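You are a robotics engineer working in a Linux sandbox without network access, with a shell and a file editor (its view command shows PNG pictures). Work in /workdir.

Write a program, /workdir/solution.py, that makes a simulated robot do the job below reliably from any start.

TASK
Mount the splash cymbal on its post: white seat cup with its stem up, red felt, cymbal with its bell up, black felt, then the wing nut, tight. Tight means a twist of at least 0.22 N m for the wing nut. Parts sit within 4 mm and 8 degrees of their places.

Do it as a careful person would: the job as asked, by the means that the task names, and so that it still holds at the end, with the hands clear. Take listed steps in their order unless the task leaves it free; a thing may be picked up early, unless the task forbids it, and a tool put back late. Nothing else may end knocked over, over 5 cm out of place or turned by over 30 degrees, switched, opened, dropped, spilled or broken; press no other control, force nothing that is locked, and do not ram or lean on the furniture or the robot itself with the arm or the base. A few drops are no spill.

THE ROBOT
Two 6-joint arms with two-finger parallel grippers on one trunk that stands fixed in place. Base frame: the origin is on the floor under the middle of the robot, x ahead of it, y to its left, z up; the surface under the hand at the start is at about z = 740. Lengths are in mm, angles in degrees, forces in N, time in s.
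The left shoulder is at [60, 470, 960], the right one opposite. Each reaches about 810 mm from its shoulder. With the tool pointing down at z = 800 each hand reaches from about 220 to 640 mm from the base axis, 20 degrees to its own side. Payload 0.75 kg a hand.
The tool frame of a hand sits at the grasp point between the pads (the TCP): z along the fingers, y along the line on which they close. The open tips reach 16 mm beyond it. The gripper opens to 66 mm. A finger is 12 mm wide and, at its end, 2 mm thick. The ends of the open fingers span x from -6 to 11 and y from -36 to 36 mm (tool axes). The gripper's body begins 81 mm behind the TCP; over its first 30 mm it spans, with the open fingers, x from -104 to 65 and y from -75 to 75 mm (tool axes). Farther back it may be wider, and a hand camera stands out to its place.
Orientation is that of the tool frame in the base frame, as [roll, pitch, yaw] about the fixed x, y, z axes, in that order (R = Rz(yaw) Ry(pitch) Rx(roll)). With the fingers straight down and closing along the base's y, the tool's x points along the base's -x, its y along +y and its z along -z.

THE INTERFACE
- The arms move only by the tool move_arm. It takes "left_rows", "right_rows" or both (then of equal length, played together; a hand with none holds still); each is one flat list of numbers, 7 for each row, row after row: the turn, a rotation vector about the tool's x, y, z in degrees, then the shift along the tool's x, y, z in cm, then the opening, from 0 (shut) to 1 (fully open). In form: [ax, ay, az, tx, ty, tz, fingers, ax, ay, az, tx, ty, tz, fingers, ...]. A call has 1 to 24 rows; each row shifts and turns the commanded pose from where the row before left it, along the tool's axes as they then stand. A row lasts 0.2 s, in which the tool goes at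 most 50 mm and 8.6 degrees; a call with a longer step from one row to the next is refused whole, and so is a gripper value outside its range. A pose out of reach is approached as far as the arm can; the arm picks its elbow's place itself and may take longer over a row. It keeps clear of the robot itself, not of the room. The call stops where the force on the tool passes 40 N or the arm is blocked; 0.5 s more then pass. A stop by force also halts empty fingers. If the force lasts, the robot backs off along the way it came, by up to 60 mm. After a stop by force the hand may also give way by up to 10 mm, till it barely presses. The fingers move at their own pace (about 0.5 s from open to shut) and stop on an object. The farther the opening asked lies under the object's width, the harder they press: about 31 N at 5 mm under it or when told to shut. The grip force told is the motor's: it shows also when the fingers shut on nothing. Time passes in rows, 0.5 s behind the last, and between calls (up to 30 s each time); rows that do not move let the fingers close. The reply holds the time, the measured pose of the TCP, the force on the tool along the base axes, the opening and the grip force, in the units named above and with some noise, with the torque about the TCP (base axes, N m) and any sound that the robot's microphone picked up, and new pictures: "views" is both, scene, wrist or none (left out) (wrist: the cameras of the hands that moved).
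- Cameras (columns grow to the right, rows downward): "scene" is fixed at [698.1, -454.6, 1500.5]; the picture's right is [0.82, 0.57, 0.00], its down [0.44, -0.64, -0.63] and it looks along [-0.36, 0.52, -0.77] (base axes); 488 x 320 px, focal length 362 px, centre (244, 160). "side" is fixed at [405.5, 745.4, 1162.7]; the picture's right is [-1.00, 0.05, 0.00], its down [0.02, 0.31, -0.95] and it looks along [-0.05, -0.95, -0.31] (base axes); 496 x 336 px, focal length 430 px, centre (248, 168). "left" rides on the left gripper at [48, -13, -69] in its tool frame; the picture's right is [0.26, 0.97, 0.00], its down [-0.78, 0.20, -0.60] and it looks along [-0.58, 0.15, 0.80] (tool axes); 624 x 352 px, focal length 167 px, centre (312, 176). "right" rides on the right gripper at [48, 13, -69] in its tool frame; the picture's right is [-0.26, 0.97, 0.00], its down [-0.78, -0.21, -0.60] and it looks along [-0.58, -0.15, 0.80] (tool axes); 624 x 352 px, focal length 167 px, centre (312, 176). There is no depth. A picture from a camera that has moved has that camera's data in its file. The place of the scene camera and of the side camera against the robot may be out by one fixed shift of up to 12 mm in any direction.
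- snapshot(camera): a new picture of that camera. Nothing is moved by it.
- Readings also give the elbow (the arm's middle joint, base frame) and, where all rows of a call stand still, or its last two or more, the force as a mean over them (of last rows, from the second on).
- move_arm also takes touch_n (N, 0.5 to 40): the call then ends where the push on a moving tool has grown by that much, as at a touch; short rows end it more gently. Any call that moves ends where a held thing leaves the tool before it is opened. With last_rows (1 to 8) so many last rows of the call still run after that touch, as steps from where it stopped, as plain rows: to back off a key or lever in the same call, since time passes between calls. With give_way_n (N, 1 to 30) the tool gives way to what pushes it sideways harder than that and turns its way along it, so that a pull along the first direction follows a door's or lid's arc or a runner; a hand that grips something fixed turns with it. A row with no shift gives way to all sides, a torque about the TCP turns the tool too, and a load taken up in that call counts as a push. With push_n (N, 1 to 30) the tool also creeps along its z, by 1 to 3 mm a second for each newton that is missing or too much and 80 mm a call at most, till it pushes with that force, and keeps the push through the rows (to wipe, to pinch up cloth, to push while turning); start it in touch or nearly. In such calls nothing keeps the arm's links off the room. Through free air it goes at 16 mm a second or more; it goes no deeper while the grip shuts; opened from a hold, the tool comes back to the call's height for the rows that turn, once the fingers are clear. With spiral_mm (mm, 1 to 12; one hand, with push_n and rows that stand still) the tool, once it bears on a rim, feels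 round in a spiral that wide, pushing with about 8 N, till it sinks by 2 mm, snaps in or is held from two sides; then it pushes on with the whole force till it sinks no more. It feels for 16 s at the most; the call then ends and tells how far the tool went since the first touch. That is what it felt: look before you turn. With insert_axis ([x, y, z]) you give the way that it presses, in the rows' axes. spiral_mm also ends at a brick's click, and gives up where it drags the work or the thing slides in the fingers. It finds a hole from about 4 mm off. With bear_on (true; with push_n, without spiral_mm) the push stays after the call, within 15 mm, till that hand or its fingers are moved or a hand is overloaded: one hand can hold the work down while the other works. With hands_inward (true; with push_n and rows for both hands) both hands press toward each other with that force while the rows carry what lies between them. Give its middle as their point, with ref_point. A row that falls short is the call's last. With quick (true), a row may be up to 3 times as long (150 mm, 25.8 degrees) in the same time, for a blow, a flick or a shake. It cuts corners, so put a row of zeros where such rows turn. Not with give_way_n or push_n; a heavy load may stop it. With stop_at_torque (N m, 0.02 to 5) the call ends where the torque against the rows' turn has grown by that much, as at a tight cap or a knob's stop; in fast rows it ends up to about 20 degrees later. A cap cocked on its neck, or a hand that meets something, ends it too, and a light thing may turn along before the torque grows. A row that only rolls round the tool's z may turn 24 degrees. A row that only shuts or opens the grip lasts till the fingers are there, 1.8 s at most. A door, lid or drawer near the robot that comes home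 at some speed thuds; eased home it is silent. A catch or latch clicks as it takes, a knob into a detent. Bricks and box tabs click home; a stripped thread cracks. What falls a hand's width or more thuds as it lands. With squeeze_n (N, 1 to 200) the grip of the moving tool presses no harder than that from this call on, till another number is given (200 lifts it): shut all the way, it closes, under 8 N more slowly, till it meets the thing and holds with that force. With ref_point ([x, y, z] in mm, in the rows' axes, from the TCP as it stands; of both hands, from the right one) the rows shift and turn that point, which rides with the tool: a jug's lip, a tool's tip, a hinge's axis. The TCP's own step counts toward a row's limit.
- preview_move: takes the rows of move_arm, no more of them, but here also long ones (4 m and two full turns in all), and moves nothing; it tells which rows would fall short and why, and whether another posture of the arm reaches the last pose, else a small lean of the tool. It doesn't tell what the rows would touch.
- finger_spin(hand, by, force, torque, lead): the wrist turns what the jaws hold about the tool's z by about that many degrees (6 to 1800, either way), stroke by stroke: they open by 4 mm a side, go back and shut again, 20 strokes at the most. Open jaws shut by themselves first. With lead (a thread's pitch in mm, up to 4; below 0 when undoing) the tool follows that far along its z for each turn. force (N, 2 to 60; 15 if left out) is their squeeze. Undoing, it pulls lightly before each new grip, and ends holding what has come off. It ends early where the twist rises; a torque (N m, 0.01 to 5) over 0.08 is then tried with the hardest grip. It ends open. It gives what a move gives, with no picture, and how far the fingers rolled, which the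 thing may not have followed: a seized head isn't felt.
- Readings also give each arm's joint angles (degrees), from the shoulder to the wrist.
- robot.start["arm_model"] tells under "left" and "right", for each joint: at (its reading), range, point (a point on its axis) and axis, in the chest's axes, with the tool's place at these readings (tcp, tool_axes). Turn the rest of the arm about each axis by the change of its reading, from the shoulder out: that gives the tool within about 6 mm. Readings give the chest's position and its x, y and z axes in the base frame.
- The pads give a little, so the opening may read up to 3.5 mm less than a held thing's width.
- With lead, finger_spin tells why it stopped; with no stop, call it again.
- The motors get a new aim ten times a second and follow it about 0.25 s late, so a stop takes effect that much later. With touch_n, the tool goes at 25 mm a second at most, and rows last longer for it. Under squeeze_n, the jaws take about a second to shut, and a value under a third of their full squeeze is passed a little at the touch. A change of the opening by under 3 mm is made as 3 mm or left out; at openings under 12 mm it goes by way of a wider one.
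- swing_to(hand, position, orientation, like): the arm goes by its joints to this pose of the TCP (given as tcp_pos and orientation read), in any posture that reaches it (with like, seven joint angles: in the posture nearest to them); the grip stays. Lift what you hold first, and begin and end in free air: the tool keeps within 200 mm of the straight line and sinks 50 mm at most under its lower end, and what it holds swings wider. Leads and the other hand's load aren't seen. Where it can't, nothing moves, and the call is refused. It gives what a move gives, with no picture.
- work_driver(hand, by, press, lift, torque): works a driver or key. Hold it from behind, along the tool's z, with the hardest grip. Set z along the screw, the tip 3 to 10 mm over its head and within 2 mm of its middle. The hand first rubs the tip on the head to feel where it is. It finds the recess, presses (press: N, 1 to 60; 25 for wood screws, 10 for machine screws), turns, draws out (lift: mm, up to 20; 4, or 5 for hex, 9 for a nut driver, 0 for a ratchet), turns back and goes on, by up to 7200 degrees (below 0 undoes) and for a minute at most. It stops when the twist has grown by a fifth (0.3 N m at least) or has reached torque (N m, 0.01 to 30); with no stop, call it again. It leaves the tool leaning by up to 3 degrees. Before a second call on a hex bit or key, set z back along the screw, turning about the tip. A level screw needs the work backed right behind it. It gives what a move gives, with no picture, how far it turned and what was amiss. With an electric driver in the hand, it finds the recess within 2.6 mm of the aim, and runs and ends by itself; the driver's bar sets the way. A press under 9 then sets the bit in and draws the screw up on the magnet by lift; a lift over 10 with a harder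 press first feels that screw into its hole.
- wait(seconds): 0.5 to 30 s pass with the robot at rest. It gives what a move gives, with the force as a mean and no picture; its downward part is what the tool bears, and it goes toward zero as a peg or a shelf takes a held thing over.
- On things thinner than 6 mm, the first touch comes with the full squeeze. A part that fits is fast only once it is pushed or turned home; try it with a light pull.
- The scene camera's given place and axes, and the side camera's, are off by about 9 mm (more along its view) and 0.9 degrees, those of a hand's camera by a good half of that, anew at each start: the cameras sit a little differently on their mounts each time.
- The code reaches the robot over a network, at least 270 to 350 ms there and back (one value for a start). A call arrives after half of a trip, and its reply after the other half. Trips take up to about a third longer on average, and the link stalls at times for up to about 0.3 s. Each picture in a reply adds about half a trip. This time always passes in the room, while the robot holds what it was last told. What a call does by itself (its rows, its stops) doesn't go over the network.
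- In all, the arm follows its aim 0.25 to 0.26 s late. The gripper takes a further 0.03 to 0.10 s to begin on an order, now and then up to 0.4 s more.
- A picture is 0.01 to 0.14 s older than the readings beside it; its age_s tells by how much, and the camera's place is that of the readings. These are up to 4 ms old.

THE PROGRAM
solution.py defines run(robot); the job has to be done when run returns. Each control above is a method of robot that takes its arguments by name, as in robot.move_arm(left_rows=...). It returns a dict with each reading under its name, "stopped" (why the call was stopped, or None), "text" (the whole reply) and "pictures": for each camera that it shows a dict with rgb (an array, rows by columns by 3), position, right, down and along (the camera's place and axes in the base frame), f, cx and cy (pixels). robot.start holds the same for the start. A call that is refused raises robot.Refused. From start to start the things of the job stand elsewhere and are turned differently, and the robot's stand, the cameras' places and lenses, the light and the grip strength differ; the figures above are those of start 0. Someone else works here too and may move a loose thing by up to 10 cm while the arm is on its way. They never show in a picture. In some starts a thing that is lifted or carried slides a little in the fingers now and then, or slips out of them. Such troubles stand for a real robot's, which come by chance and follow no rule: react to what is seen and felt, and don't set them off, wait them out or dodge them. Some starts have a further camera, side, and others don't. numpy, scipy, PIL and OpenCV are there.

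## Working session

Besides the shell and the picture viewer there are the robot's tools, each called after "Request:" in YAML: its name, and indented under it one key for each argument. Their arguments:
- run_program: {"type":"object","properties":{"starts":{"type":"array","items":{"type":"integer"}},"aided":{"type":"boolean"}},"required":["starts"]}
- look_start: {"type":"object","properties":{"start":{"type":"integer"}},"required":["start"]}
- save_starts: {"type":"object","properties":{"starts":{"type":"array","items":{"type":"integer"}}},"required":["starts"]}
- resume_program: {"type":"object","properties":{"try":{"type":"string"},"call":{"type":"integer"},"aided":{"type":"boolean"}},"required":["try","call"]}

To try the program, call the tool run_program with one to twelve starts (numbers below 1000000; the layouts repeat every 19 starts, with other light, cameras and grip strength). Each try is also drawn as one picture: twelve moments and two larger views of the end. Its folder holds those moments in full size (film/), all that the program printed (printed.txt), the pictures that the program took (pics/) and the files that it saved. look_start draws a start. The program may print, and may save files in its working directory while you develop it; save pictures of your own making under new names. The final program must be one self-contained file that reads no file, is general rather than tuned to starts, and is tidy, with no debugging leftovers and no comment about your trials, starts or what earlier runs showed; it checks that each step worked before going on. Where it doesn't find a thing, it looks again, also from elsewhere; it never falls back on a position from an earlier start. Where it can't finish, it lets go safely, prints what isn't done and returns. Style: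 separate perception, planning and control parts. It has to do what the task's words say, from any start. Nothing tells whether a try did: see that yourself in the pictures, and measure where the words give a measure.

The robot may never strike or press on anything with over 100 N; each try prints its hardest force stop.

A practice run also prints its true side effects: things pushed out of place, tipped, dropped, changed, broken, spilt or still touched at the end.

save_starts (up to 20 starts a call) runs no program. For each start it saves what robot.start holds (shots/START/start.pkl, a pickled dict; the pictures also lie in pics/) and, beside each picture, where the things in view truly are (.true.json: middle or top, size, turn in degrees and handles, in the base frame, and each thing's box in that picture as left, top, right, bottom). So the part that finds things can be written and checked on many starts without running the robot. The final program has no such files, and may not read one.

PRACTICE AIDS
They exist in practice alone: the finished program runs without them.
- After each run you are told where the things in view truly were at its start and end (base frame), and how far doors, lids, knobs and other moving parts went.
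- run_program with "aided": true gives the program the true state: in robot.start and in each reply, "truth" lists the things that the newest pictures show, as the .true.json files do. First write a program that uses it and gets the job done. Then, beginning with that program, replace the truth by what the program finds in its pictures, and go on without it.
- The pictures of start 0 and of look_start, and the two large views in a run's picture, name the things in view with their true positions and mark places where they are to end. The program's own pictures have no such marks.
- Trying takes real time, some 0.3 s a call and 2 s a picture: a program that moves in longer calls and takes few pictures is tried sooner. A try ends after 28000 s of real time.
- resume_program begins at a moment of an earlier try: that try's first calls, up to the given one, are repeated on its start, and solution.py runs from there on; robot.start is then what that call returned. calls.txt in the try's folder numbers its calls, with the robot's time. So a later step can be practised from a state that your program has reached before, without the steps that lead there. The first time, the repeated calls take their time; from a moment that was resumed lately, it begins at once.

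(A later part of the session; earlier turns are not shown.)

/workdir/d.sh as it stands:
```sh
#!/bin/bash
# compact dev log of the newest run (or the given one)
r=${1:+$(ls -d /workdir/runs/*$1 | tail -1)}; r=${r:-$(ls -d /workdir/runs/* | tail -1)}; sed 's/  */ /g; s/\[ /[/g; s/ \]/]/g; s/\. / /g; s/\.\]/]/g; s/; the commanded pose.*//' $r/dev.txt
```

```bash
cd /workdir && cat src/b2_pictures.py src/b1_shapes.py
```

```text
# ======================================================================================
# Perception: pictures, and finding shapes in them
# ======================================================================================

def sample(image, pixels, method=cv2.INTER_LINEAR):
    rows = pixels.reshape(-1, pixels.shape[-2], 2).astype(np.float32)
    values = [cv2.remap(image, part, None, method, borderMode=cv2.BORDER_REPLICATE)
              for part in np.array_split(rows, 1 + len(rows) // 30000)]
    return np.concatenate(values).reshape(pixels.shape[:-1] + image.shape[2:])


def camera_pose(data):
    return pose(Rotation.from_matrix(np.c_[data["right"], data["down"], data["along"]]).as_matrix(), data["position"])


Outline = namedtuple("Outline", "points tangents bounding share")
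Match = namedtuple("Match", "score pose")


class Picture:
    """One camera's picture; pose is where the camera is believed to have been."""

    def __init__(self, data):
        self.rgb = data["rgb"].astype(np.float32)
        self.f = data["f"]
        self.centre = np.array([data["cx"], data["cy"]]) - 0.5
        self.size = np.array(self.rgb.shape[1::-1])
        self.pose = camera_pose(data)
        self.free = np.ones(self.rgb.shape[:2], np.uint8)
        self.smooth = cv2.GaussianBlur(self.rgb, (0, 0), 0.8)
        r, g, b = np.moveaxis(np.log(self.smooth + 10), 2, 0)
        glare = np.clip((self.smooth.min(2) - 190) / 40, 0, 1)
        vivid = cv2.dilate(np.maximum(r - b - 0.75, 0), np.ones((3, 3)))
        self.cues = {"red": r - g, "dark": -r, "white": 2.5 * r - g - 7 * vivid, "gold": 2.2 * r - g - 0.6 * b,
                     "chrome": 4 * (r - g) + 0.6 * glare - 12 * vivid}

    @cached_property
    def grain(self):
        """Cosine and sine of twice the angle of the edges' normals, fading where there is no edge."""
        dx, dy = (cv2.Sobel(np.sqrt(self.smooth), -1, *order, scale=1 / 8) for order in ((1, 0), (0, 1)))
        xx, yy, xy = (dx * dx).sum(2), (dy * dy).sum(2), (dx * dy).sum(2)
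        return np.dstack([xx - yy, 2 * xy]) / (xx + yy + 0.08)[..., None]

    def project(self, points, camera=None):
        local = apply(inv(self.pose if camera is None else camera), points)
        return self.centre + self.f * local[..., :2] / np.maximum(local[..., 2:], 1e-3)

    def pixel_size(self, points):
        """How many mm a pixel covers at the points."""
        return np.maximum(apply(inv(self.pose), points)[..., 2], 30) / self.f

    def shows(self, pixels, border=3):
        inside = ((pixels >= border) & (pixels < self.size - 1 - border)).all(-1)
        u, v = np.moveaxis(np.clip(np.round(pixels), 0, self.size - 1).astype(int), -1, 0)
        return inside & (self.free[v, u] > 0)

    def cover(self, points, margin=2):
        """Mark the convex hull of the points as hiding what lies behind it."""
        hull = cv2.convexHull(np.clip(self.project(points), -5000, 5000).round().astype(np.int32))
        cv2.fillConvexPoly(self.free, hull, 0)
        cv2.polylines(self.free, [hull], True, 0, 2 * margin + 1)

    def unhidden(self, points, others):
        """Which points are in view, behind neither the hand nor one of the others (shape, pose)."""
        eye, keep = self.pose[:3, 3], self.shows(self.project(points))
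        for shape, T in others:
            near = keep & (norm(np.cross(unit(points - eye), T[:3, 3] - eye)) < norm(shape.corners).max())
            if near.any():
                keep[near] = ~shape.blocks(apply(inv(T), points[near]), apply(inv(T), eye[None]))
        return keep

    def outline(self, shape, T, others=()):
        """The edges of a thing at pose T that are in view, and their share of all that face the camera."""
        points, tangents, bounding = shape.outline(apply(inv(T), self.pose[:3, 3]), T[2, :3])
        points, tangents = apply(T, points), tangents @ T[:3, :3].T
        keep = self.unhidden(points, others)
        return Outline(points[keep], tangents[keep], bounding[keep], keep.mean() if len(keep) else 0.0)

    def normals(self, points, tangents):
        """The pixels of points on an edge, and the edge's outward normals there."""
        pixels = self.project(points)
        along = unit(self.project(points + 0.05 * tangents) - pixels)
        return pixels, np.c_[-along[:, 1], along[:, 0]]

    def trace(self, pixels, normals, reach):
        """The strongest edge near each pixel along its normal: where it is, and whether there is one."""
        steps = np.arange(-reach - 1, reach + 1.01, 0.25)
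        line = pixels[:, None] + steps[:, None] * normals[:, None]
        across = np.c_[-normals[:, 1], normals[:, 0]][:, None]
        colours = sum(sample(self.rgb, line + k * across, cv2.INTER_CUBIC) for k in (-0.7, 0, 0.7)) / 3
        slope, steps = norm(colours[:, 6:] - colours[:, :-6]), steps[4:-4]
        before, middle, after = slope[:, :-2], slope[:, 1:-1], slope[:, 2:]
        peaks = (middle >= before) & (middle > after)
        best = np.arange(len(pixels)), np.argmax(peaks * middle * np.exp(-0.5 * (steps / reach) ** 2), 1)
        bend = np.minimum(before[best] - 2 * middle[best] + after[best], -1e-6)
        offset = steps[best[1]] + np.clip(0.125 * (before[best] - after[best]) / bend, -0.2, 0.2)
        return pixels + offset[:, None] * normals, peaks.any(1) & (middle[best] > 14)

    def contrast(self, cue, pixels, normals, width=2.0):
        """By how much the cue is stronger inside an outline than outside, from -1 to 1."""
        image = self.cues[cue]
        step = sample(image, pixels - width * normals) - sample(image, pixels + width * normals)
        return np.clip(step / 0.4, -1, 1)

    def likeness(self, cue, outline, shifts):
        """How well the outline, moved by each of the shifts, agrees with the edges and colours; 1 at best."""
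        points, tangents, bounding, _ = outline
        normals = self.normals(points, tangents)[1]
        pixels = self.project(points + shifts[:, None])
        shown = self.shows(pixels)
        doubled = np.c_[normals[:, 0] ** 2 - normals[:, 1] ** 2, 2 * normals[:, 0] * normals[:, 1]]
        edges = ((sample(self.grain, pixels) * doubled).sum(2) * shown).mean(1)
        if cue is None or not bounding.any():
            return edges
        colours = self.contrast(cue, pixels[:, bounding], normals[bounding]) * shown[:, bounding]
        return (edges + colours.mean(1)) / 2


def best_of(matches):
    return max(filter(None, matches), key=lambda match: match.score, default=None)


def best_match(picture, shape, poses, shifts, others=()):
    """The best match among all poses and shifts; None if too little is in view."""
    matches = []
    for T in poses:
        outline = picture.outline(shape, T, others)
        if len(outline.points) >= 24 and outline.share > 0.3:
            scores = picture.likeness(shape.cue, outline, shifts) * np.sqrt(outline.share)
            matches.append(Match(scores.max(), shift(shifts[np.argmax(scores)]) @ T))
    return best_of(matches)


def robust_step(residual, jacobian, scale, sigma, information, error):
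    """One Gauss-Newton step against outliers; error is the estimate's distance from its prior."""
    weight = 1 / (1 + (residual / scale) ** 2) / sigma ** 2
    hessian = information + jacobian.T @ (jacobian * weight[:, None])
    return -np.linalg.solve(hessian, jacobian.T @ (weight * residual) + information @ error), hessian


def fit_pose(picture, outline, start, prior, spread, axes=np.eye(3), reaches=(3, 2, 1.5, 1.5)):
    """Refine a rigid thing's pose so that its edges lie on the picture's.

    outline(T) gives edge points and tangents; spread is the prior's, in turns about and shifts along
    the given axes. Returns the pose and the share of the outline that has an edge on it.
    """
    frame = np.kron(np.eye(2), axes)
    information = frame @ np.diag(np.power(spread, -2.0)) @ frame.T
    T, share = start, 0.0
    for reach in reaches:
        points, tangents = outline(T)[:2]
        if len(points) < 8:
            return T, 0.0
        pixels, normals = picture.normals(points, tangents)
        found, good = picture.trace(pixels, normals, reach)
        local = apply(inv(T), points)
        miss = lambda P: ((picture.project(apply(P, local)) - found) * normals).sum(1) * good
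        for _ in range(3):
            residual = miss(T)
            jacobian = np.transpose([miss(nudge(T, 0.01 * step)) - residual for step in np.eye(6)]) / 0.01
            T = nudge(T, robust_step(residual, jacobian, reach / 4, 0.5, information, gap(prior, T))[0])
        share = np.mean(good & (abs(miss(T)) < 0.6))
    return T, share


def refine(picture, shape, T, spread, others, axes=np.eye(3)):
    T = fit_pose(picture, lambda P: picture.outline(shape, P, others), T, T, spread, axes)[0]
    return best_match(picture, shape, [T], np.zeros((1, 3)), others)


def likely_spots(picture, name, places, others, count):
    """Those of the places (x, y) at which a blob of the thing's size and colour stands out most."""
    shape = SHAPES[name]
    middles = np.c_[places, np.full(len(places), TABLE + shape.middle[2] * 0.7 + ON_REST * (name == CYMBAL))]
    inner = np.vstack([ring(shape.radius * k, 0, 8) for k in (0.45, 0.75)])
    pixels = picture.project(middles[:, None] + np.vstack([inner, ring(shape.radius * 1.15 + 9, 0, 12)]))
    values = sample(picture.cues[shape.cue], pixels)
    around = np.sort(values[:, len(inner):], axis=1)[:, 8:9]
    scores = np.tanh((values[:, :len(inner)] - around) / 0.4).mean(1) * (picture.shows(pixels).mean(1) > 0.7)
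    scores *= 1 - norm(sample(picture.grain, pixels[:, len(inner):])).mean(1)
    likely = (scores > 0.08) & (picture.pixel_size(middles) < 2.2 + shape.radius / 60)
    for other, T in others:
        may_lie_on_it = other is SHAPES[POST] and name in (CUP, RED)
        taken = (28 if may_lie_on_it else other.radius + 14) * (T[2, 3] < TABLE + 20)
        likely &= norm(places - apply(T, other.middle)[:2]) > taken
    likely[likely] = picture.unhidden(middles[likely], others)
    spots = []
    while len(spots) < count and likely.any():
        spots.append(places[np.argmax(scores * likely)])
        likely &= norm(places - spots[-1]) > shape.radius + 10
    return spots


def rest_match(picture, name, poses, reach, others):
    """The likeness and pose of a thing that rests within reach of one of the poses; None if out of view."""
    step = picture.pixel_size(poses[0][:3, 3])
    shape = NUT_FROM_NEAR if name == NUT and upright(poses[0]) and step < 0.8 else SHAPES[name]
    match = best_match(picture, shape, poses, grid(reach, max(step, reach / 9), (X, Y)), others)
    spin = 8 if name == NUT or not upright(poses[0]) else 0.01
    return match and refine(picture, shape, match.pose, [0.01, 0.01, spin, 5, 5, 0.01], others)


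def search(picture, name, places, others, fallen):
    """The likeness and pose of what looks most like the thing at the places (x, y); None if nothing does."""
    matches = [rest_match(picture, name, [shift([*spot, 0]) @ T for T in attitudes(name, fallen)], 12, others)
               for spot in likely_spots(picture, name, places, others, 3)]
    whole = [match for match in matches if match and picture.outline(SHAPES[name], match.pose, others).share > 0.85]
    return best_of(discount(picture, name, match, others) for match in whole)


def bare_table(picture, things):
    """The mask of the smooth, evenly tinted area that surrounds the things (shape, pose)."""
    seeds = np.vstack([ring(shape.radius + k, TABLE, 12) + np.r_[T[:2, 3], 0] for shape, T in things for k in (15, 40)])
    u, v = picture.project(seeds[picture.unhidden(seeds, things)]).round().astype(int).T
    if len(u) < 10:
        return np.zeros_like(picture.free)
    logs = np.log(cv2.GaussianBlur(picture.rgb, (0, 0), 1.3) + 10)
    hue = logs[..., ::2] - logs[..., 1:2]
    slope = np.hypot(*(cv2.Sobel(logs[..., 1], -1, *order, scale=1 / 8) for order in ((1, 0), (0, 1))))
    plain = (norm(hue - np.median(hue[v, u], axis=0)) < 0.09) & (slope < 0.03) & (picture.free > 0)
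    labels = cv2.connectedComponents(cv2.erode(plain.astype(np.uint8), np.ones((3, 3))), connectivity=4)[1]
    votes = np.bincount(labels[v, u], minlength=labels.max() + 1)
    votes[0] = 0
    return cv2.dilate((votes >= 5)[labels].astype(np.uint8), np.ones((5, 5))) & picture.free


def discount(picture, name, match, others):
    """The nut's likeness is lowered unless bare table surrounds it: any shiny detail resembles it somewhat."""
    if name != NUT:
        return match
    things, foot = [(SHAPES[NUT], match.pose), *others], np.r_[apply(match.pose, SHAPES[NUT].middle)[:2], TABLE]
    around = foot + ring(SHAPES[NUT].radius + 12)
    for other, T in others:
        around = around[(norm(around - T[:3, 3]) > other.radius + 8) & (norm(foot - T[:3, 3]) > other.radius)]
    around = around[picture.unhidden(around, things)]
    bare = sample(bare_table(picture, things), picture.project(around), cv2.INTER_NEAREST).mean() if len(around) else 0
    return Match(match.score * min(bare / 0.9, 1) ** 2, match.pose)


# ======================================================================================
# Perception: the fingers
# ======================================================================================

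# Corners of one finger in the tool frame, with y measured from its pad.
FINGER_EDGES = [((8.0, 0.1, 16.1), (-1.65, 0.0, 16.0), np.linspace(0.2, 0.8, 6)),
                ((-1.65, 0.0, 16.0), (-18.1, 4.55, -30.0), np.linspace(0.08, 1, 20)),
                ((13.0, 12.35, -8.0), (8.0, 1.95, 16.1), np.linspace(0, 0.92, 20))]
FINGER_HULLS = [[(8, 0, 16), (8, 2, 16), (-1.7, 0, 16), (-1.7, 2, 16), (-28, 7, -58), (20, 7, -45),
                 (16, 19, -23), (-25, 40, -50)],
                [(21, 6, -30), (21, 41, -42), (19, 30, -30), (27, 6, -50), (27, 42, -50), (-28, 7, -60), (-28, 42, -60),
                 (24, 6, -70), (24, 42, -70)]]


def both_fingers(points, opening):
    points = np.add(points, Y * opening / 2)
    return points, points * [1, -1, 1]


def finger_outline(opening):
    points = np.vstack([np.add(a, np.outer(t, np.subtract(b, a))) for a, b, t in FINGER_EDGES])
    tangents = np.vstack([np.tile(unit(np.subtract(b, a)), (len(t), 1)) for a, b, t in FINGER_EDGES])
    return np.vstack(both_fingers(points, opening)), np.vstack([tangents, tangents * [-1, 1, -1]])


def find_fingers(picture, tool, opening):
    """The pose of the fingers that the picture shows near the pose read, and how well it fits."""
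    points, tangents = finger_outline(opening)
    outline = lambda T: (apply(T, points), tangents @ T[:3, :3].T)
    normals = picture.normals(*outline(tool))[1]
    shifts = grid(15, 1.5, (X, Y, Z))
    pixels = picture.project(outline(tool)[0] + shifts[:, None])
    best = shifts[np.argmax(picture.contrast("dark", pixels, normals).mean(1))]
    return fit_pose(picture, outline, shift(best) @ tool, tool, [0.4] * 3 + [5] * 3, reaches=(4, 3, 2, 1.5))


def finger_shape(opening):
    return Shape(None, [finger for hull in FINGER_HULLS for finger in both_fingers(hull, opening)])


class View(Picture):
    """A picture from a hand's camera, with that arm's readings and its fingers masked."""

    def __init__(self, data, side, read, q, opening, mount):
        super().__init__(data)
        self.side, self.read, self.q, self.opening, self.mount = side, read, q, opening, mount
        self.fingers = finger_shape(opening + 1)
        for finger in self.fingers.pieces:
            self.cover(apply(self.tool, finger))

    @property
    def tool(self):
        return self.pose @ inv(self.mount)

    def close_up(self):
        """The picture without masks, and the fingers as a thing that hides only what is behind them."""
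        bare = copy(self)
        bare.free = np.ones_like(self.free)
        return bare, [(self.fingers, self.tool)]


# ======================================================================================
# Perception: parts in the hand and on the post
# ======================================================================================

def shape_in_hand(name, opening):
    if name in FELTS:
        return felt_shape(SHAPES[name].cue, np.clip(opening + 1, 28, FELT_WIDTH))
    return NUT_FROM_NEAR if name == NUT else SHAPES[name]


def fit_in_hand(view, shape, expected, others):
    """The pose of a part that may have slid or tipped between the pads, and how well it fits."""
    bare, fingers = view.close_up()
    axes, others = view.tool[:3, :3], fingers + others
    match = best_match(bare, shape, [expected], grid(8, 0.7, axes.T[::2]), others)
    fits = [fit_pose(bare, lambda T: bare.outline(shape, T, others), start, expected, [2, 8, 2, 3, 0.7, 3], axes, (5, 3, 2, 1.5))
            for start in (expected, match.pose if match else expected)]
    return max(fits, key=lambda fit: fit[1])


def fit_cymbal(view, expected, others):
    """The pose of the cymbal near the expected one, and how well it fits."""
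    bare, fingers = view.close_up()
    shape, others = SHAPES[CYMBAL], fingers + others
    match = best_match(bare, shape, [expected], grid(14, 2, (X, Y, Z)), others)
    return fit_pose(bare, lambda T: bare.outline(shape, T, others), match.pose if match else expected, expected,
                    [8, 8, 0.1, 10, 10, 10], reaches=(8, 5, 3, 2, 1.5))


def find_on_post(name, view, seat, others):
    """The likeness and pose of a small part somewhere on the rod, at or over its seat."""
    bare, fingers = view.close_up()
    shape, others = NUT_FROM_NEAR if name == NUT else SHAPES[name], fingers + others
    rises = np.arange(-2, TABLE + ROD_TOP - seat[2, 3], 0.7)
    shifts = (np.outer(rises, Z)[:, None] + grid(1.4, 0.7, (X, Y))).reshape(-1, 3)
    poses = [seat @ turn(Z * angle) for angle in (range(0, 180, 5) if name == NUT else [0])]
    match = best_match(bare, shape, poses, shifts, others)
    return match and refine(bare, shape, match.pose, [2, 2, 4, 0.7, 0.7, 4], others)


# ======================================================================================
# Perception: the shapes of the things
# ======================================================================================

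POST, REST = "post", "cymbal rest"
PARTS = CUP, RED, CYMBAL, BLACK, NUT = "seat cup", "red felt", "cymbal", "black felt", "wing nut"
FELTS = (RED, BLACK)
FELT_WIDTH = 37.4
ROD_TOP = 118.0
HOLE = Z * 19.5
# Heights of the undersides over the table: of the cymbal on its rest, and of the parts on the post.
ON_REST = 44.0
SEATS = {CUP: 70.0, RED: 77.6, CYMBAL: 71.8, BLACK: 92.0, NUT: 103.5}


class Shape:
    """A thing of convex pieces, with its origin in the middle of its underside and z along its hole.

    The outlines of the pieces and the closed lines show as edges; plain pieces only hide things.
    cue names the colour that sets the thing off from the table; without one, edges alone count.
    """

    def __init__(self, cue, pieces, lines=(), plain=()):
        self.cue, self.pieces, self.lines = cue, pieces, list(lines)
        self.solids = [np.unique(ConvexHull(piece).equations.round(3), axis=0) for piece in (*pieces, *plain)]
        self.columns = [(norm(piece[:, :2]).max(), piece[:, 2].max()) for piece in (*pieces, *plain)]
        self.corners = np.vstack([*pieces, *plain])
        self.radius, self.height = np.max(self.columns, axis=0)
        self.middle = Z * np.vstack(pieces)[:, 2].max() / 2

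    def blocks(self, starts, ends):
        """Which of the straight ways from starts to ends pass through the thing."""
        blocked = np.zeros(len(starts), bool)
        for planes in self.solids:
            a, b = (points @ planes[:, :3].T + planes[:, 3] + 0.15 for points in (starts, ends))
            cut = a / np.where(a == b, 1e-9, a - b)
            enter = np.where(a > 0, np.where(b < 0, cut, 2), 0).max(1)
            blocked |= enter < np.where((a <= 0) & (b > 0), cut, 1).min(1)
        return blocked

    def contains(self, points):
        return np.any([(points @ planes[:, :3].T + planes[:, 3] < 0.4).all(1) for planes in self.solids], axis=0)

    def outline(self, eye, up):
        """The edge points seen from the eye, their tangents, and which of them bound the thing.

        Chrome mirrors the table in its sides, so only the edges of its upper faces count.
        """
        sight = unit(self.middle - eye)
        right = unit(np.cross(sight, Z + 0.01 * X))
        loops = []
        for piece in self.pieces:
            seen = (piece - eye) @ np.c_[right, np.cross(sight, right), sight]
            flat = (500 * seen[:, :2] / np.maximum(seen[:, 2:], 1)).astype(np.float32)
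            loops.append(piece[cv2.convexHull(flat, clockwise=True, returnPoints=False)[:, 0]])
        edges = [along_loop(loop, 1.6 + self.radius / 40) for loop in loops + self.lines]
        points, tangents = (np.vstack(part) for part in zip(*edges))
        outer = np.arange(len(points)) < sum(len(edge[0]) for edge in edges[:len(loops)])
        visible = ~self.blocks(points, eye[None])
        if self.cue == "chrome":
            visible &= ~self.contains(points + 3 * up)
        bounding = outer & ~self.blocks(points, 2 * points - eye)
        return points[visible], tangents[visible], bounding[visible]

    def resting(self, tip, roll=0):
        """The thing's pose when it is rolled about its hole and tipped about x, with its middle over the origin."""
        R = rot(X * tip) @ rot(Z * roll)
        return pose(R, np.r_[-(R @ self.middle)[:2], -(self.corners @ R[2]).min()])


def lathe(*profile):
    return np.vstack([ring(radius, z, 120 if radius > 35 else 48) for radius, z in profile])


def cylinder(radius, foot, top):
    return lathe((radius, foot), (radius, top))


def felt_shape(cue, width=FELT_WIDTH):
    """A felt, pressed to an oval of this width along y."""
    squash = np.array([1, width / FELT_WIDTH, 1])
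    return Shape(cue, [cylinder(FELT_WIDTH / 2, 0, 12) * squash], [ring(6.8, z) * squash for z in (0, 12)])


def nut_shape(cue):
    wing = np.array([(10.3, 0, 3), (20, 0, 8.5), (23.5, 0, 20), (22, 0, 24.5), (17, 0, 25), (14.5, 0, 24), (10, 0, 14)])
    faces = [[wing * [side, 1, 1] + Y * y for y in (-2.5, 2.5)] for side in (1, -1)]
    return Shape(cue, [cylinder(10.5, 0, 14), *map(np.vstack, faces)],
                 [*faces[0], *faces[1], *(ring(radius, z) for radius in (4, 10.5) for z in (0, 14))])


SHAPES = {
    POST: Shape("dark", [cylinder(41.9, 0, 4.7)],
                plain=[cylinder(15, 4.7, 21), cylinder(12.5, 21, 69.9), cylinder(4.2, 70, ROD_TOP)]),
    REST: Shape(None, [cylinder(40, 0, 15)], plain=[cylinder(17, 15, 62), cylinder(5, 62, 70)]),
    CUP: Shape("white", [cylinder(20, 0, 7.4), lathe((5.8, 7.4), (5.8, 30.5), (4.8, 32))], [ring(4.1, 32)]),
    RED: felt_shape("red"),
    BLACK: felt_shape("dark"),
    CYMBAL: Shape("gold", [lathe((76, 0), (76, 1), (32, 9.5)), lathe((32, 9.5), (25, 17.5), (20, 19.5))],
                  [ring(6.7, 19.5)]),
    NUT: nut_shape("chrome"),
}
NUT_FROM_NEAR = nut_shape(None)
# The angle by which a part is tipped when it lies on its side.
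TIPPED = {CUP: 121, RED: 90, BLACK: 90, NUT: 90}


def upright(T):
    return T[2, 2] > 0.9


def attitudes(name, fallen):
    """The poses in which a thing may rest with its middle over the table's origin."""
    shape = SHAPES[name]
    turned = lambda angles, *lie: [pose(rot(Z * angle), Z * TABLE) @ shape.resting(*lie) for angle in angles]
    if name == NUT:
        lies = [(90, 0)] + [(90, -20), (90, 20), (126, 0)] * fallen  # on its boss, on one wing too, or on both
        return turned(range(0, 180, 10), 0) + [T for lie in lies for T in turned(range(0, 360, 10), *lie)]
    if name == CYMBAL:
        return [shift(Z * (TABLE + height)) for height in (ON_REST, 0)[:1 + fallen]]
    return turned([0], 0) + (turned(range(0, 360, 12), TIPPED[name]) if fallen and name != POST else [])
```

```bash
cd /workdir && cat src/b3_world.py; ./d.sh 061_start88 | grep -E "cymbal|PRINT" | head -60
```

```text
# ======================================================================================
# Perception: where the hands and the things truly are
# ======================================================================================

# The least likeness at which a thing counts as recognised, on the table and on the post.
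RECOGNISED = {POST: 0.6, CYMBAL: 0.5, RED: 0.65, BLACK: 0.7, CUP: 0.5, NUT: 0.33}
RECOGNISED_ON_POST = {RED: 0.45, BLACK: 0.45, CUP: 0.35, NUT: 0.29}


class World:
    """A Kalman filter for the errors of each arm's readings and the places (x, y) of the things.

    An arm's errors are: joint offsets (6), sag under gravity (4), the pose of its foot (6), the
    pose of its fingers (6), and a small remainder (6) that changes as the arm moves.
    """

    ARM_SPREAD = np.r_[0.7, 1, 1, 1.8, 1.8, 2.2, [0.2] * 4, 0.5, 0.5, 0.3, 6, 6, 5,
                       0.6, 0.6, 1.5, 1.5, 1.5, 1.5, [0.15] * 3, [0.5] * 3]
    REMAINDER = slice(22, 28)

    def __init__(self, kinematics):
        count = len(self.ARM_SPREAD)
        self.kinematics = kinematics
        self.slots = {side: np.arange(count) + count * i for i, side in enumerate(SIDES)}
        self.slots.update({name: np.arange(2) + 2 * count + 2 * i for i, name in enumerate(SHAPES)})
        self.state = np.zeros(2 * count + 2 * len(SHAPES))
        self.covariance = np.diag(np.r_[self.ARM_SPREAD, self.ARM_SPREAD, np.ones(2 * len(SHAPES))] ** 2)
        self.attitudes = {}
        self.on_post = set()
        self.last_look = {}

    # ---- the things

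    def put(self, name, T, spread):
        """Note that a thing rests at about pose T, whatever was known of it before."""
        slot = self.slots[name]
        self.state[slot] = T[:2, 3]
        self.covariance[slot, :] = self.covariance[:, slot] = 0
        self.covariance[slot, slot] = spread ** 2
        self.attitudes[name] = pose(T[:3, :3], Z * T[2, 3])
        self.on_post.discard(name)

    def tie(self, name, base, attitude, play):
        """Note that a thing is centred on another, within the play."""
        slot, other = self.slots[name], self.slots[base]
        self.state[slot] = self.state[other]
        self.covariance[slot, :] = self.covariance[other, :]
        self.covariance[:, slot] = self.covariance[:, other]
        self.covariance[slot, slot] += play ** 2
        self.attitudes[name] = attitude

    def stack(self, name, T):
        self.tie(name, POST, pose(T[:3, :3], Z * T[2, 3]), 0.3 if name in (CUP, NUT) else 0.8)
        self.on_post.add(name)

    def forget(self, name):
        self.attitudes.pop(name, None)
        self.on_post.discard(name)

    def place(self, name, state=None):
        return shift([*(self.state if state is None else state)[self.slots[name]], 0]) @ self.attitudes[name]

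    def middle(self, name):
        return apply(self.place(name), SHAPES[name].middle)

    def things(self, without=(), state=None):
        return [(SHAPES[name], self.place(name, state)) for name in self.attitudes if name not in without]

    def is_landmark(self, name):
        """Round things that stand level are followed by the filter; others are matched one by one."""
        return self.attitudes[name][2, 2] > 0.9999 and name not in (NUT, REST)

    def find(self, name, views, places, fallen=False):
        """Search the views for a thing and note the place that they agree on most."""
        matches = [search(self.aim(view), name, places, self.things([name, REST][:1 + (name == CYMBAL)]), fallen)
                   for view in views]
        matches = [match for match in matches if match and match.score > RECOGNISED[name]]
        if matches:
            middles = np.array([apply(match.pose, SHAPES[name].middle) for match in matches])
            weights = np.array([match.score - 0.7 * RECOGNISED[name] for match in matches]) ** 2
            support = (norm(middles[:, None] - middles) < 40) @ weights
            self.put(name, matches[np.argmax(support + weights)].pose, 20)
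        return bool(matches)

    def match(self, name, view, poses, reach):
        """The best match in a near view for a thing within reach of one of the poses; None if out of view."""
        bare, fingers = view.close_up()
        others = fingers + self.things([name, REST][:1 + (name == CYMBAL)])
        groups = [[T for T in poses if upright(T) == standing] for standing in (True, False)]
        return best_of(rest_match(bare, name, group, reach, others) for group in groups if group)

    # ---- the arms

    def _model(self, side, read, q, errors):
        """The fingers' true pose, and its step (as in nudge) for each of the errors."""
        _, points, axes = self.kinematics[side].chain(q)
        torques = self.kinematics[side].gravity(q)
        offsets = errors[:6] + np.r_[0, errors[6:10] * torques, 0]
        T = shift(errors[13:16]) @ turn_about(points[0], errors[10:13])
        for point, axis, offset in zip(points, axes, offsets):
            T = T @ turn_about(point, axis * offset)
        T = nudge(T @ read @ pose(rot(errors[16:19]), errors[19:22]), errors[self.REMAINDER])
        turns = lambda point, axis: np.c_[axis, np.radians(np.cross(axis, T[:3, 3] - point))].T
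        joints, slides = turns(points, axes), np.eye(6)[:, 3:]
        return T, np.hstack([joints, joints[:, 1:5] * torques, turns(points[0], np.eye(3)), slides,
                             np.kron(np.eye(2), T[:3, :3]), np.eye(6)])

    def true_pose(self, side, read, q):
        return self._model(side, read, q, self.state[self.slots[side]])[0]

    def reading_for(self, side, goal, q):
        """The joint angles near q that the arm reads when its fingers truly are at goal."""
        arm, read = self.kinematics[side], goal
        for _ in range(4):
            q = arm.inverse(read, q)
            read = read @ inv(self.true_pose(side, read, q)) @ goal
        return arm.inverse(read, q)

    def joint_offsets(self, side):
        return self.state[self.slots[side][:6]]

    def nominal(self, side, goals):
        """The goals as a flawless arm would have to reach them, by the errors of foot and fingers."""
        errors = self.state[self.slots[side]]
        foot = shift(errors[13:16]) @ turn_about(self.kinematics[side].points[0], errors[10:13])
        return inv(foot) @ goals @ inv(pose(rot(errors[16:19]), errors[19:22]))

    # ---- learning from pictures

    def aim(self, view, state=None):
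        """Give the view the best known pose of its camera."""
        errors = (self.state if state is None else state)[self.slots[view.side]]
        view.pose = self._model(view.side, view.read, view.q, errors)[0] @ view.mount
        return view

    def _let_remainder_change(self, view):
        step = gap(self.last_look.get(view.side, view.read), view.read)
        kept = np.exp(-0.02 - norm(step[:3]) / 30 - norm(step[3:]) / 120)
        slot = self.slots[view.side][self.REMAINDER]
        self.state[slot] *= kept
        self.covariance[slot, :] *= kept
        self.covariance[:, slot] *= kept
        self.covariance[slot, slot] += (1 - kept ** 2) * self.ARM_SPREAD[self.REMAINDER] ** 2
        self.last_look[view.side] = view.read

    def _linearise(self, view, state, marks):
        """Residuals and Jacobian of marks: (name, points on it, pixels found, normals)."""
        tool, by_error = self._model(view.side, view.read, view.q, state[self.slots[view.side]])
        residuals, rows = [], []
        for name, offsets, found, normals in marks:
            points = self.place(name, state)[:3, 3] + offsets
            miss = lambda T: ((view.project(points, T @ view.mount) - found) * normals).sum(1)
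            residuals.append(miss(tool))
            by_step = np.transpose([miss(nudge(tool, 0.01 * s)) - residuals[-1] for s in np.eye(6)]) / 0.01
            rows.append(np.zeros((len(points), len(state))))
            rows[-1][:, self.slots[view.side]] = by_step @ by_error
            rows[-1][:, self.slots[name]] = -by_step[:, 3:5]
        return np.concatenate(residuals), np.vstack(rows)

    def _outline(self, view, name, state):
        return view.outline(SHAPES[name], self.place(name, state), self.things([name], state))

    def _spot(self, view, name):
        """Search for a thing's outline around its expected place; None if too little is in view."""
        points, tangents, bounding, share = self._outline(view, name, self.state)
        points, tangents = points[bounding], tangents[bounding]
        if len(points) < 24 or share < 0.25 or norm(np.ptp(view.project(points), axis=0)) < 14:
            return None
        middle = np.tile(points.mean(0), (2, 1))
        offsets = middle - self.place(name)[:3, 3]
        jacobian = self._linearise(view, self.state, [(name, offsets, 0, np.eye(2))])[1]
        reach = np.clip(3 * np.sqrt(np.trace(jacobian @ self.covariance @ jacobian.T)), 3, 36)
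        pixels, normals = view.normals(points, tangents)
        shifts = grid(reach, 1, np.eye(2))
        width = 1.8 + 0.01 * min(reach, 15) * np.sqrt(norm(np.ptp(pixels, axis=0)))
        moved = pixels + shifts[:, None]
        scores = (view.contrast(SHAPES[name].cue, moved, normals, width) * view.shows(moved)).mean(1)
        return scores.max(), (name, offsets, view.project(middle) + shifts[np.argmax(scores)], np.eye(2))

    def _trace(self, view, name, state, reach):
        """The edges found along a thing's outline as a mark, and the share that lies close to it."""
        points, tangents = self._outline(view, name, state)[:2]
        if len(points) < 12:
            return 0.0, None
        pixels, normals = view.normals(points, tangents)
        found, good = view.trace(pixels, normals, reach)
        mark = name, points[good] - self.place(name, state)[:3, 3], found[good], normals[good]
        return np.mean(good & (norm(found - pixels) < max(0.8, reach - 1))), mark

    def observe(self, view):
        """Learn from a view. Returns, for each landmark that should show, whether it is there."""
        self._let_remainder_change(view)
        spots = {name: self._spot(self.aim(view), name) for name in self.attitudes if self.is_landmark(name)}
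        there = {name: spot[0] > 0.5 for name, spot in spots.items() if spot}
        marks = [spots[name][1] for name in there if there[name]]
        information, state = np.linalg.inv(self.covariance), self.state.copy()
        for scale in (20, 6, 3) if marks else ():
            state += robust_step(*self._linearise(view, state, marks), scale, 1.0, information, state - self.state)[0]
        for reach in (3, 2, 1.5):
            traces = {name: self._trace(self.aim(view, state), name, state, reach) for name, *_ in marks}
            there.update({name: share > (0.2 if reach > 1.5 else 0.45) for name, (share, _) in traces.items()})
            marks = [mark for name, (_, mark) in traces.items() if there[name]]
            for _ in range(2 if marks else 0):
                residual, jacobian = self._linearise(view, state, marks)
                step, hessian = robust_step(residual, jacobian, reach / 3, 0.7, information, state - self.state)
                state += step
        if marks:
            self.state, self.covariance = state, np.linalg.inv(hessian)
        self.aim(view)
        return there


# ======================================================================================
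# Perception: the room over the table
# ======================================================================================

class HeightMap:
    """How high things other than the known ones may stand: what is seen against bare table is empty."""

    CELL, TALL, ROBOT_FRONT, ROBOT_PLATE = 6.0, 280.0, 270.0, 95.0
    CORNER = np.array([120.0, -720.0, TABLE])

    def __init__(self):
        self.cells = self.CORNER + self.CELL * np.moveaxis(np.mgrid[:115, :240, :1][..., 0], 0, -1)
        self.heights = np.where(self.cells[..., 0] < self.ROBOT_FRONT, self.ROBOT_PLATE, self.TALL)
        self.carve([], [])

    def carve(self, views, things):
        for view in views:
            table = bare_table(view, things)
            for height in np.r_[0:60:6, 60:self.TALL:20]:
                points = self.cells + Z * height
                pixels, steep = view.project(points), unit(view.pose[:3, 3] - points)[..., 2] > 0.67
                empty = steep & view.shows(pixels) & (sample(table, pixels, cv2.INTER_NEAREST) > 0)
                self.heights[empty] = np.minimum(self.heights[empty], height)
        for shape, T in things:
            self.heights[norm((self.cells - apply(T, shape.middle))[..., :2]) < 1.2 * shape.radius + 12] = 0
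        levels = np.arange(1, self.TALL / self.CELL + 12) * self.CELL
        self.distances = (distance_transform_edt(levels > self.heights[..., None]) - 0.5) * self.CELL

    def clearance(self, points):
        index = np.clip(np.round((points - self.CORNER) / self.CELL - Z), 0, np.array(self.distances.shape) - 1)
        return self.distances[tuple(np.moveaxis(index.astype(int), -1, 0))]

    def table_places(self, wide):
        """Places (x, y) on or beside the bare table: in the middle of the hands' range, or in all of it."""
        near = cv2.dilate((self.heights == 0).astype(np.uint8), np.ones((9, 9))) > 0
        x, y, _ = np.moveaxis(self.cells, -1, 0)
        inside = (x > 180) & (x < 730) & (abs(y) < 580) if wide else (x > 260) & (x < 700) & (abs(y) < 440)
        return self.cells[near & inside][:, :2]
#50 find cymbal [359.5 319.5 793.8] y-0 t0 true [352 319 794] y-8 t0 z44
#59 PLAN cymbal left 90 75 50 34
#59 PLAN cymbal left 90 75 50 34
#166 STEP cymbal mount_cymbal
#176 PLAN cymbal left 90 75 50 32
#176 PLAN cymbal left 90 75 50 32
#179 match cymbal [0.8] [351.1 320.5 793.8] y-0 t0 true [352 319 794] y-8 t0 z44
#201 cymbal 0.52 d [-1.3 3.9 -0 -22.1 -3 8.4] [443 253.5 916.3] y51 t15 true [476 284 892] y-29 t12 z123
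#203 cymbal 0.28 d [2.6 0.8 -0 8 -11.1 8.5] [472.2 246.2 870.1] y52 t14 true [487 261 856] y-32 t11 z88
#203 PRINT cymbal: it is not seen in the fingers; trying again
#227 match cymbal [0.82] [351.9 322.1 793.7] y0 t0 true [353 321 794] y-8 t0 z44
#235 PLAN cymbal left 90 75 50 29
#235 PLAN cymbal left 90 75 50 29
#238 match cymbal [0.8] [351.8 322.1 793.8] y0 t0 true [353 321 794] y-8 t0 z44
#260 cymbal 0.46 d [-0.9 5 -0 -24.6 -7 11.6] [440.3 250.5 919.4] y51 t15 true [474 283 893] y-29 t12 z123
#262 cymbal 0.28 d [-1.6 -1.8 -0 -2.4 -18 10.3] [462.2 239.7 872.2] y51 t15 true [489 263 853] y-32 t11 z85
#262 PRINT cymbal: it is not seen in the fingers; trying again
#283 match cymbal [0.81] [351.2 322.1 793.8] y-0 t0 true [352 321 794] y-8 t0 z44
#291 PLAN cymbal left 90 75 50 32
#291 PLAN cymbal left 90 75 50 32
#294 match cymbal [0.8] [351 322.2 793.7] y-0 t0 true [352 321 794] y-8 t0 z44
#316 cymbal 0.50 d [-2.1 1.6 -0 -25.8 -8.1 9.6] [438.8 248.1 917] y50 t14 true [475 283 893] y-29 t12 z124
#318 cymbal 0.30 d [3.6 2.9 -0 15.3 -2.9 5.8] [479.4 252.7 867.1] y52 t14 true [491 263 855] y-33 t11 z88
#318 PRINT cymbal: it is not seen in the fingers; trying again
#339 match cymbal [0.37] [343.8 304.5 793.7] y-0 t0 true [352 321 800] y-8 t21 z17
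#342 find cymbal False true [352 321 800] y-8 t21 z17
#345 find cymbal False true [352 321 800] y-8 t21 z17
#348 find cymbal False true [352 321 800] y-8 t21 z17
#351 find cymbal False true [352 321 800] y-8 t21 z17
#354 find cymbal False true [352 321 800] y-8 t21 z17
#362 find cymbal False true [352 321 800] y-8 t21 z17
#367 find cymbal False true [352 321 800] y-8 t21 z17
#370 find cymbal False true [352 321 800] y-8 t21 z17
#373 find cymbal False true [352 321 800] y-8 t21 z17
#376 find cymbal False true [352 321 800] y-8 t21 z17
#379 find cymbal False true [352 321 800] y-8 t21 z17
#387 find cymbal False true [352 321 800] y-8 t21 z17
#391 find cymbal False true [352 321 800] y-8 t21 z17
#396 find cymbal False true [352 321 800] y-8 t21 z17
#402 find cymbal False true [352 321 800] y-8 t21 z17
#410 find cymbal False true [352 321 800] y-8 t21 z17
#418 find cymbal False true [352 321 800] y-8 t21 z17
#421 find cymbal False true [352 321 800] y-8 t21 z17
#426 find cymbal False true [352 321 800] y-8 t21 z17
#431 find cymbal False true [352 321 800] y-8 t21 z17
#439 find cymbal False true [352 321 800] y-8 t21 z17
#447 find cymbal False true [352 321 800] y-8 t21 z17
#450 find cymbal False true [352 321 800] y-8 t21 z17
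#455 find cymbal False true [352 321 800] y-8 t21 z17
#464 find cymbal False true [352 321 800] y-8 t21 z17
#467 find cymbal False true [352 321 800] y-8 t21 z17
#470 find cymbal False true [352 321 800] y-8 t21 z17
#473 find cymbal False true [352 321 800] y-8 t21 z17
#476 find cymbal False true [352 321 800] y-8 t21 z17
#479 find cymbal False true [352 321 800] y-8 t21 z17
#482 find cymbal False true [352 321 800] y-8 t21 z17
#485 find cymbal False true [352 321 800] y-8 t21 z17
#491 find cymbal False true [352 321 800] y-8 t21 z17
#495 find cymbal False true [352 321 800] y-8 t21 z17
#500 find cymbal False true [352 321 800] y-8 t21 z17
```

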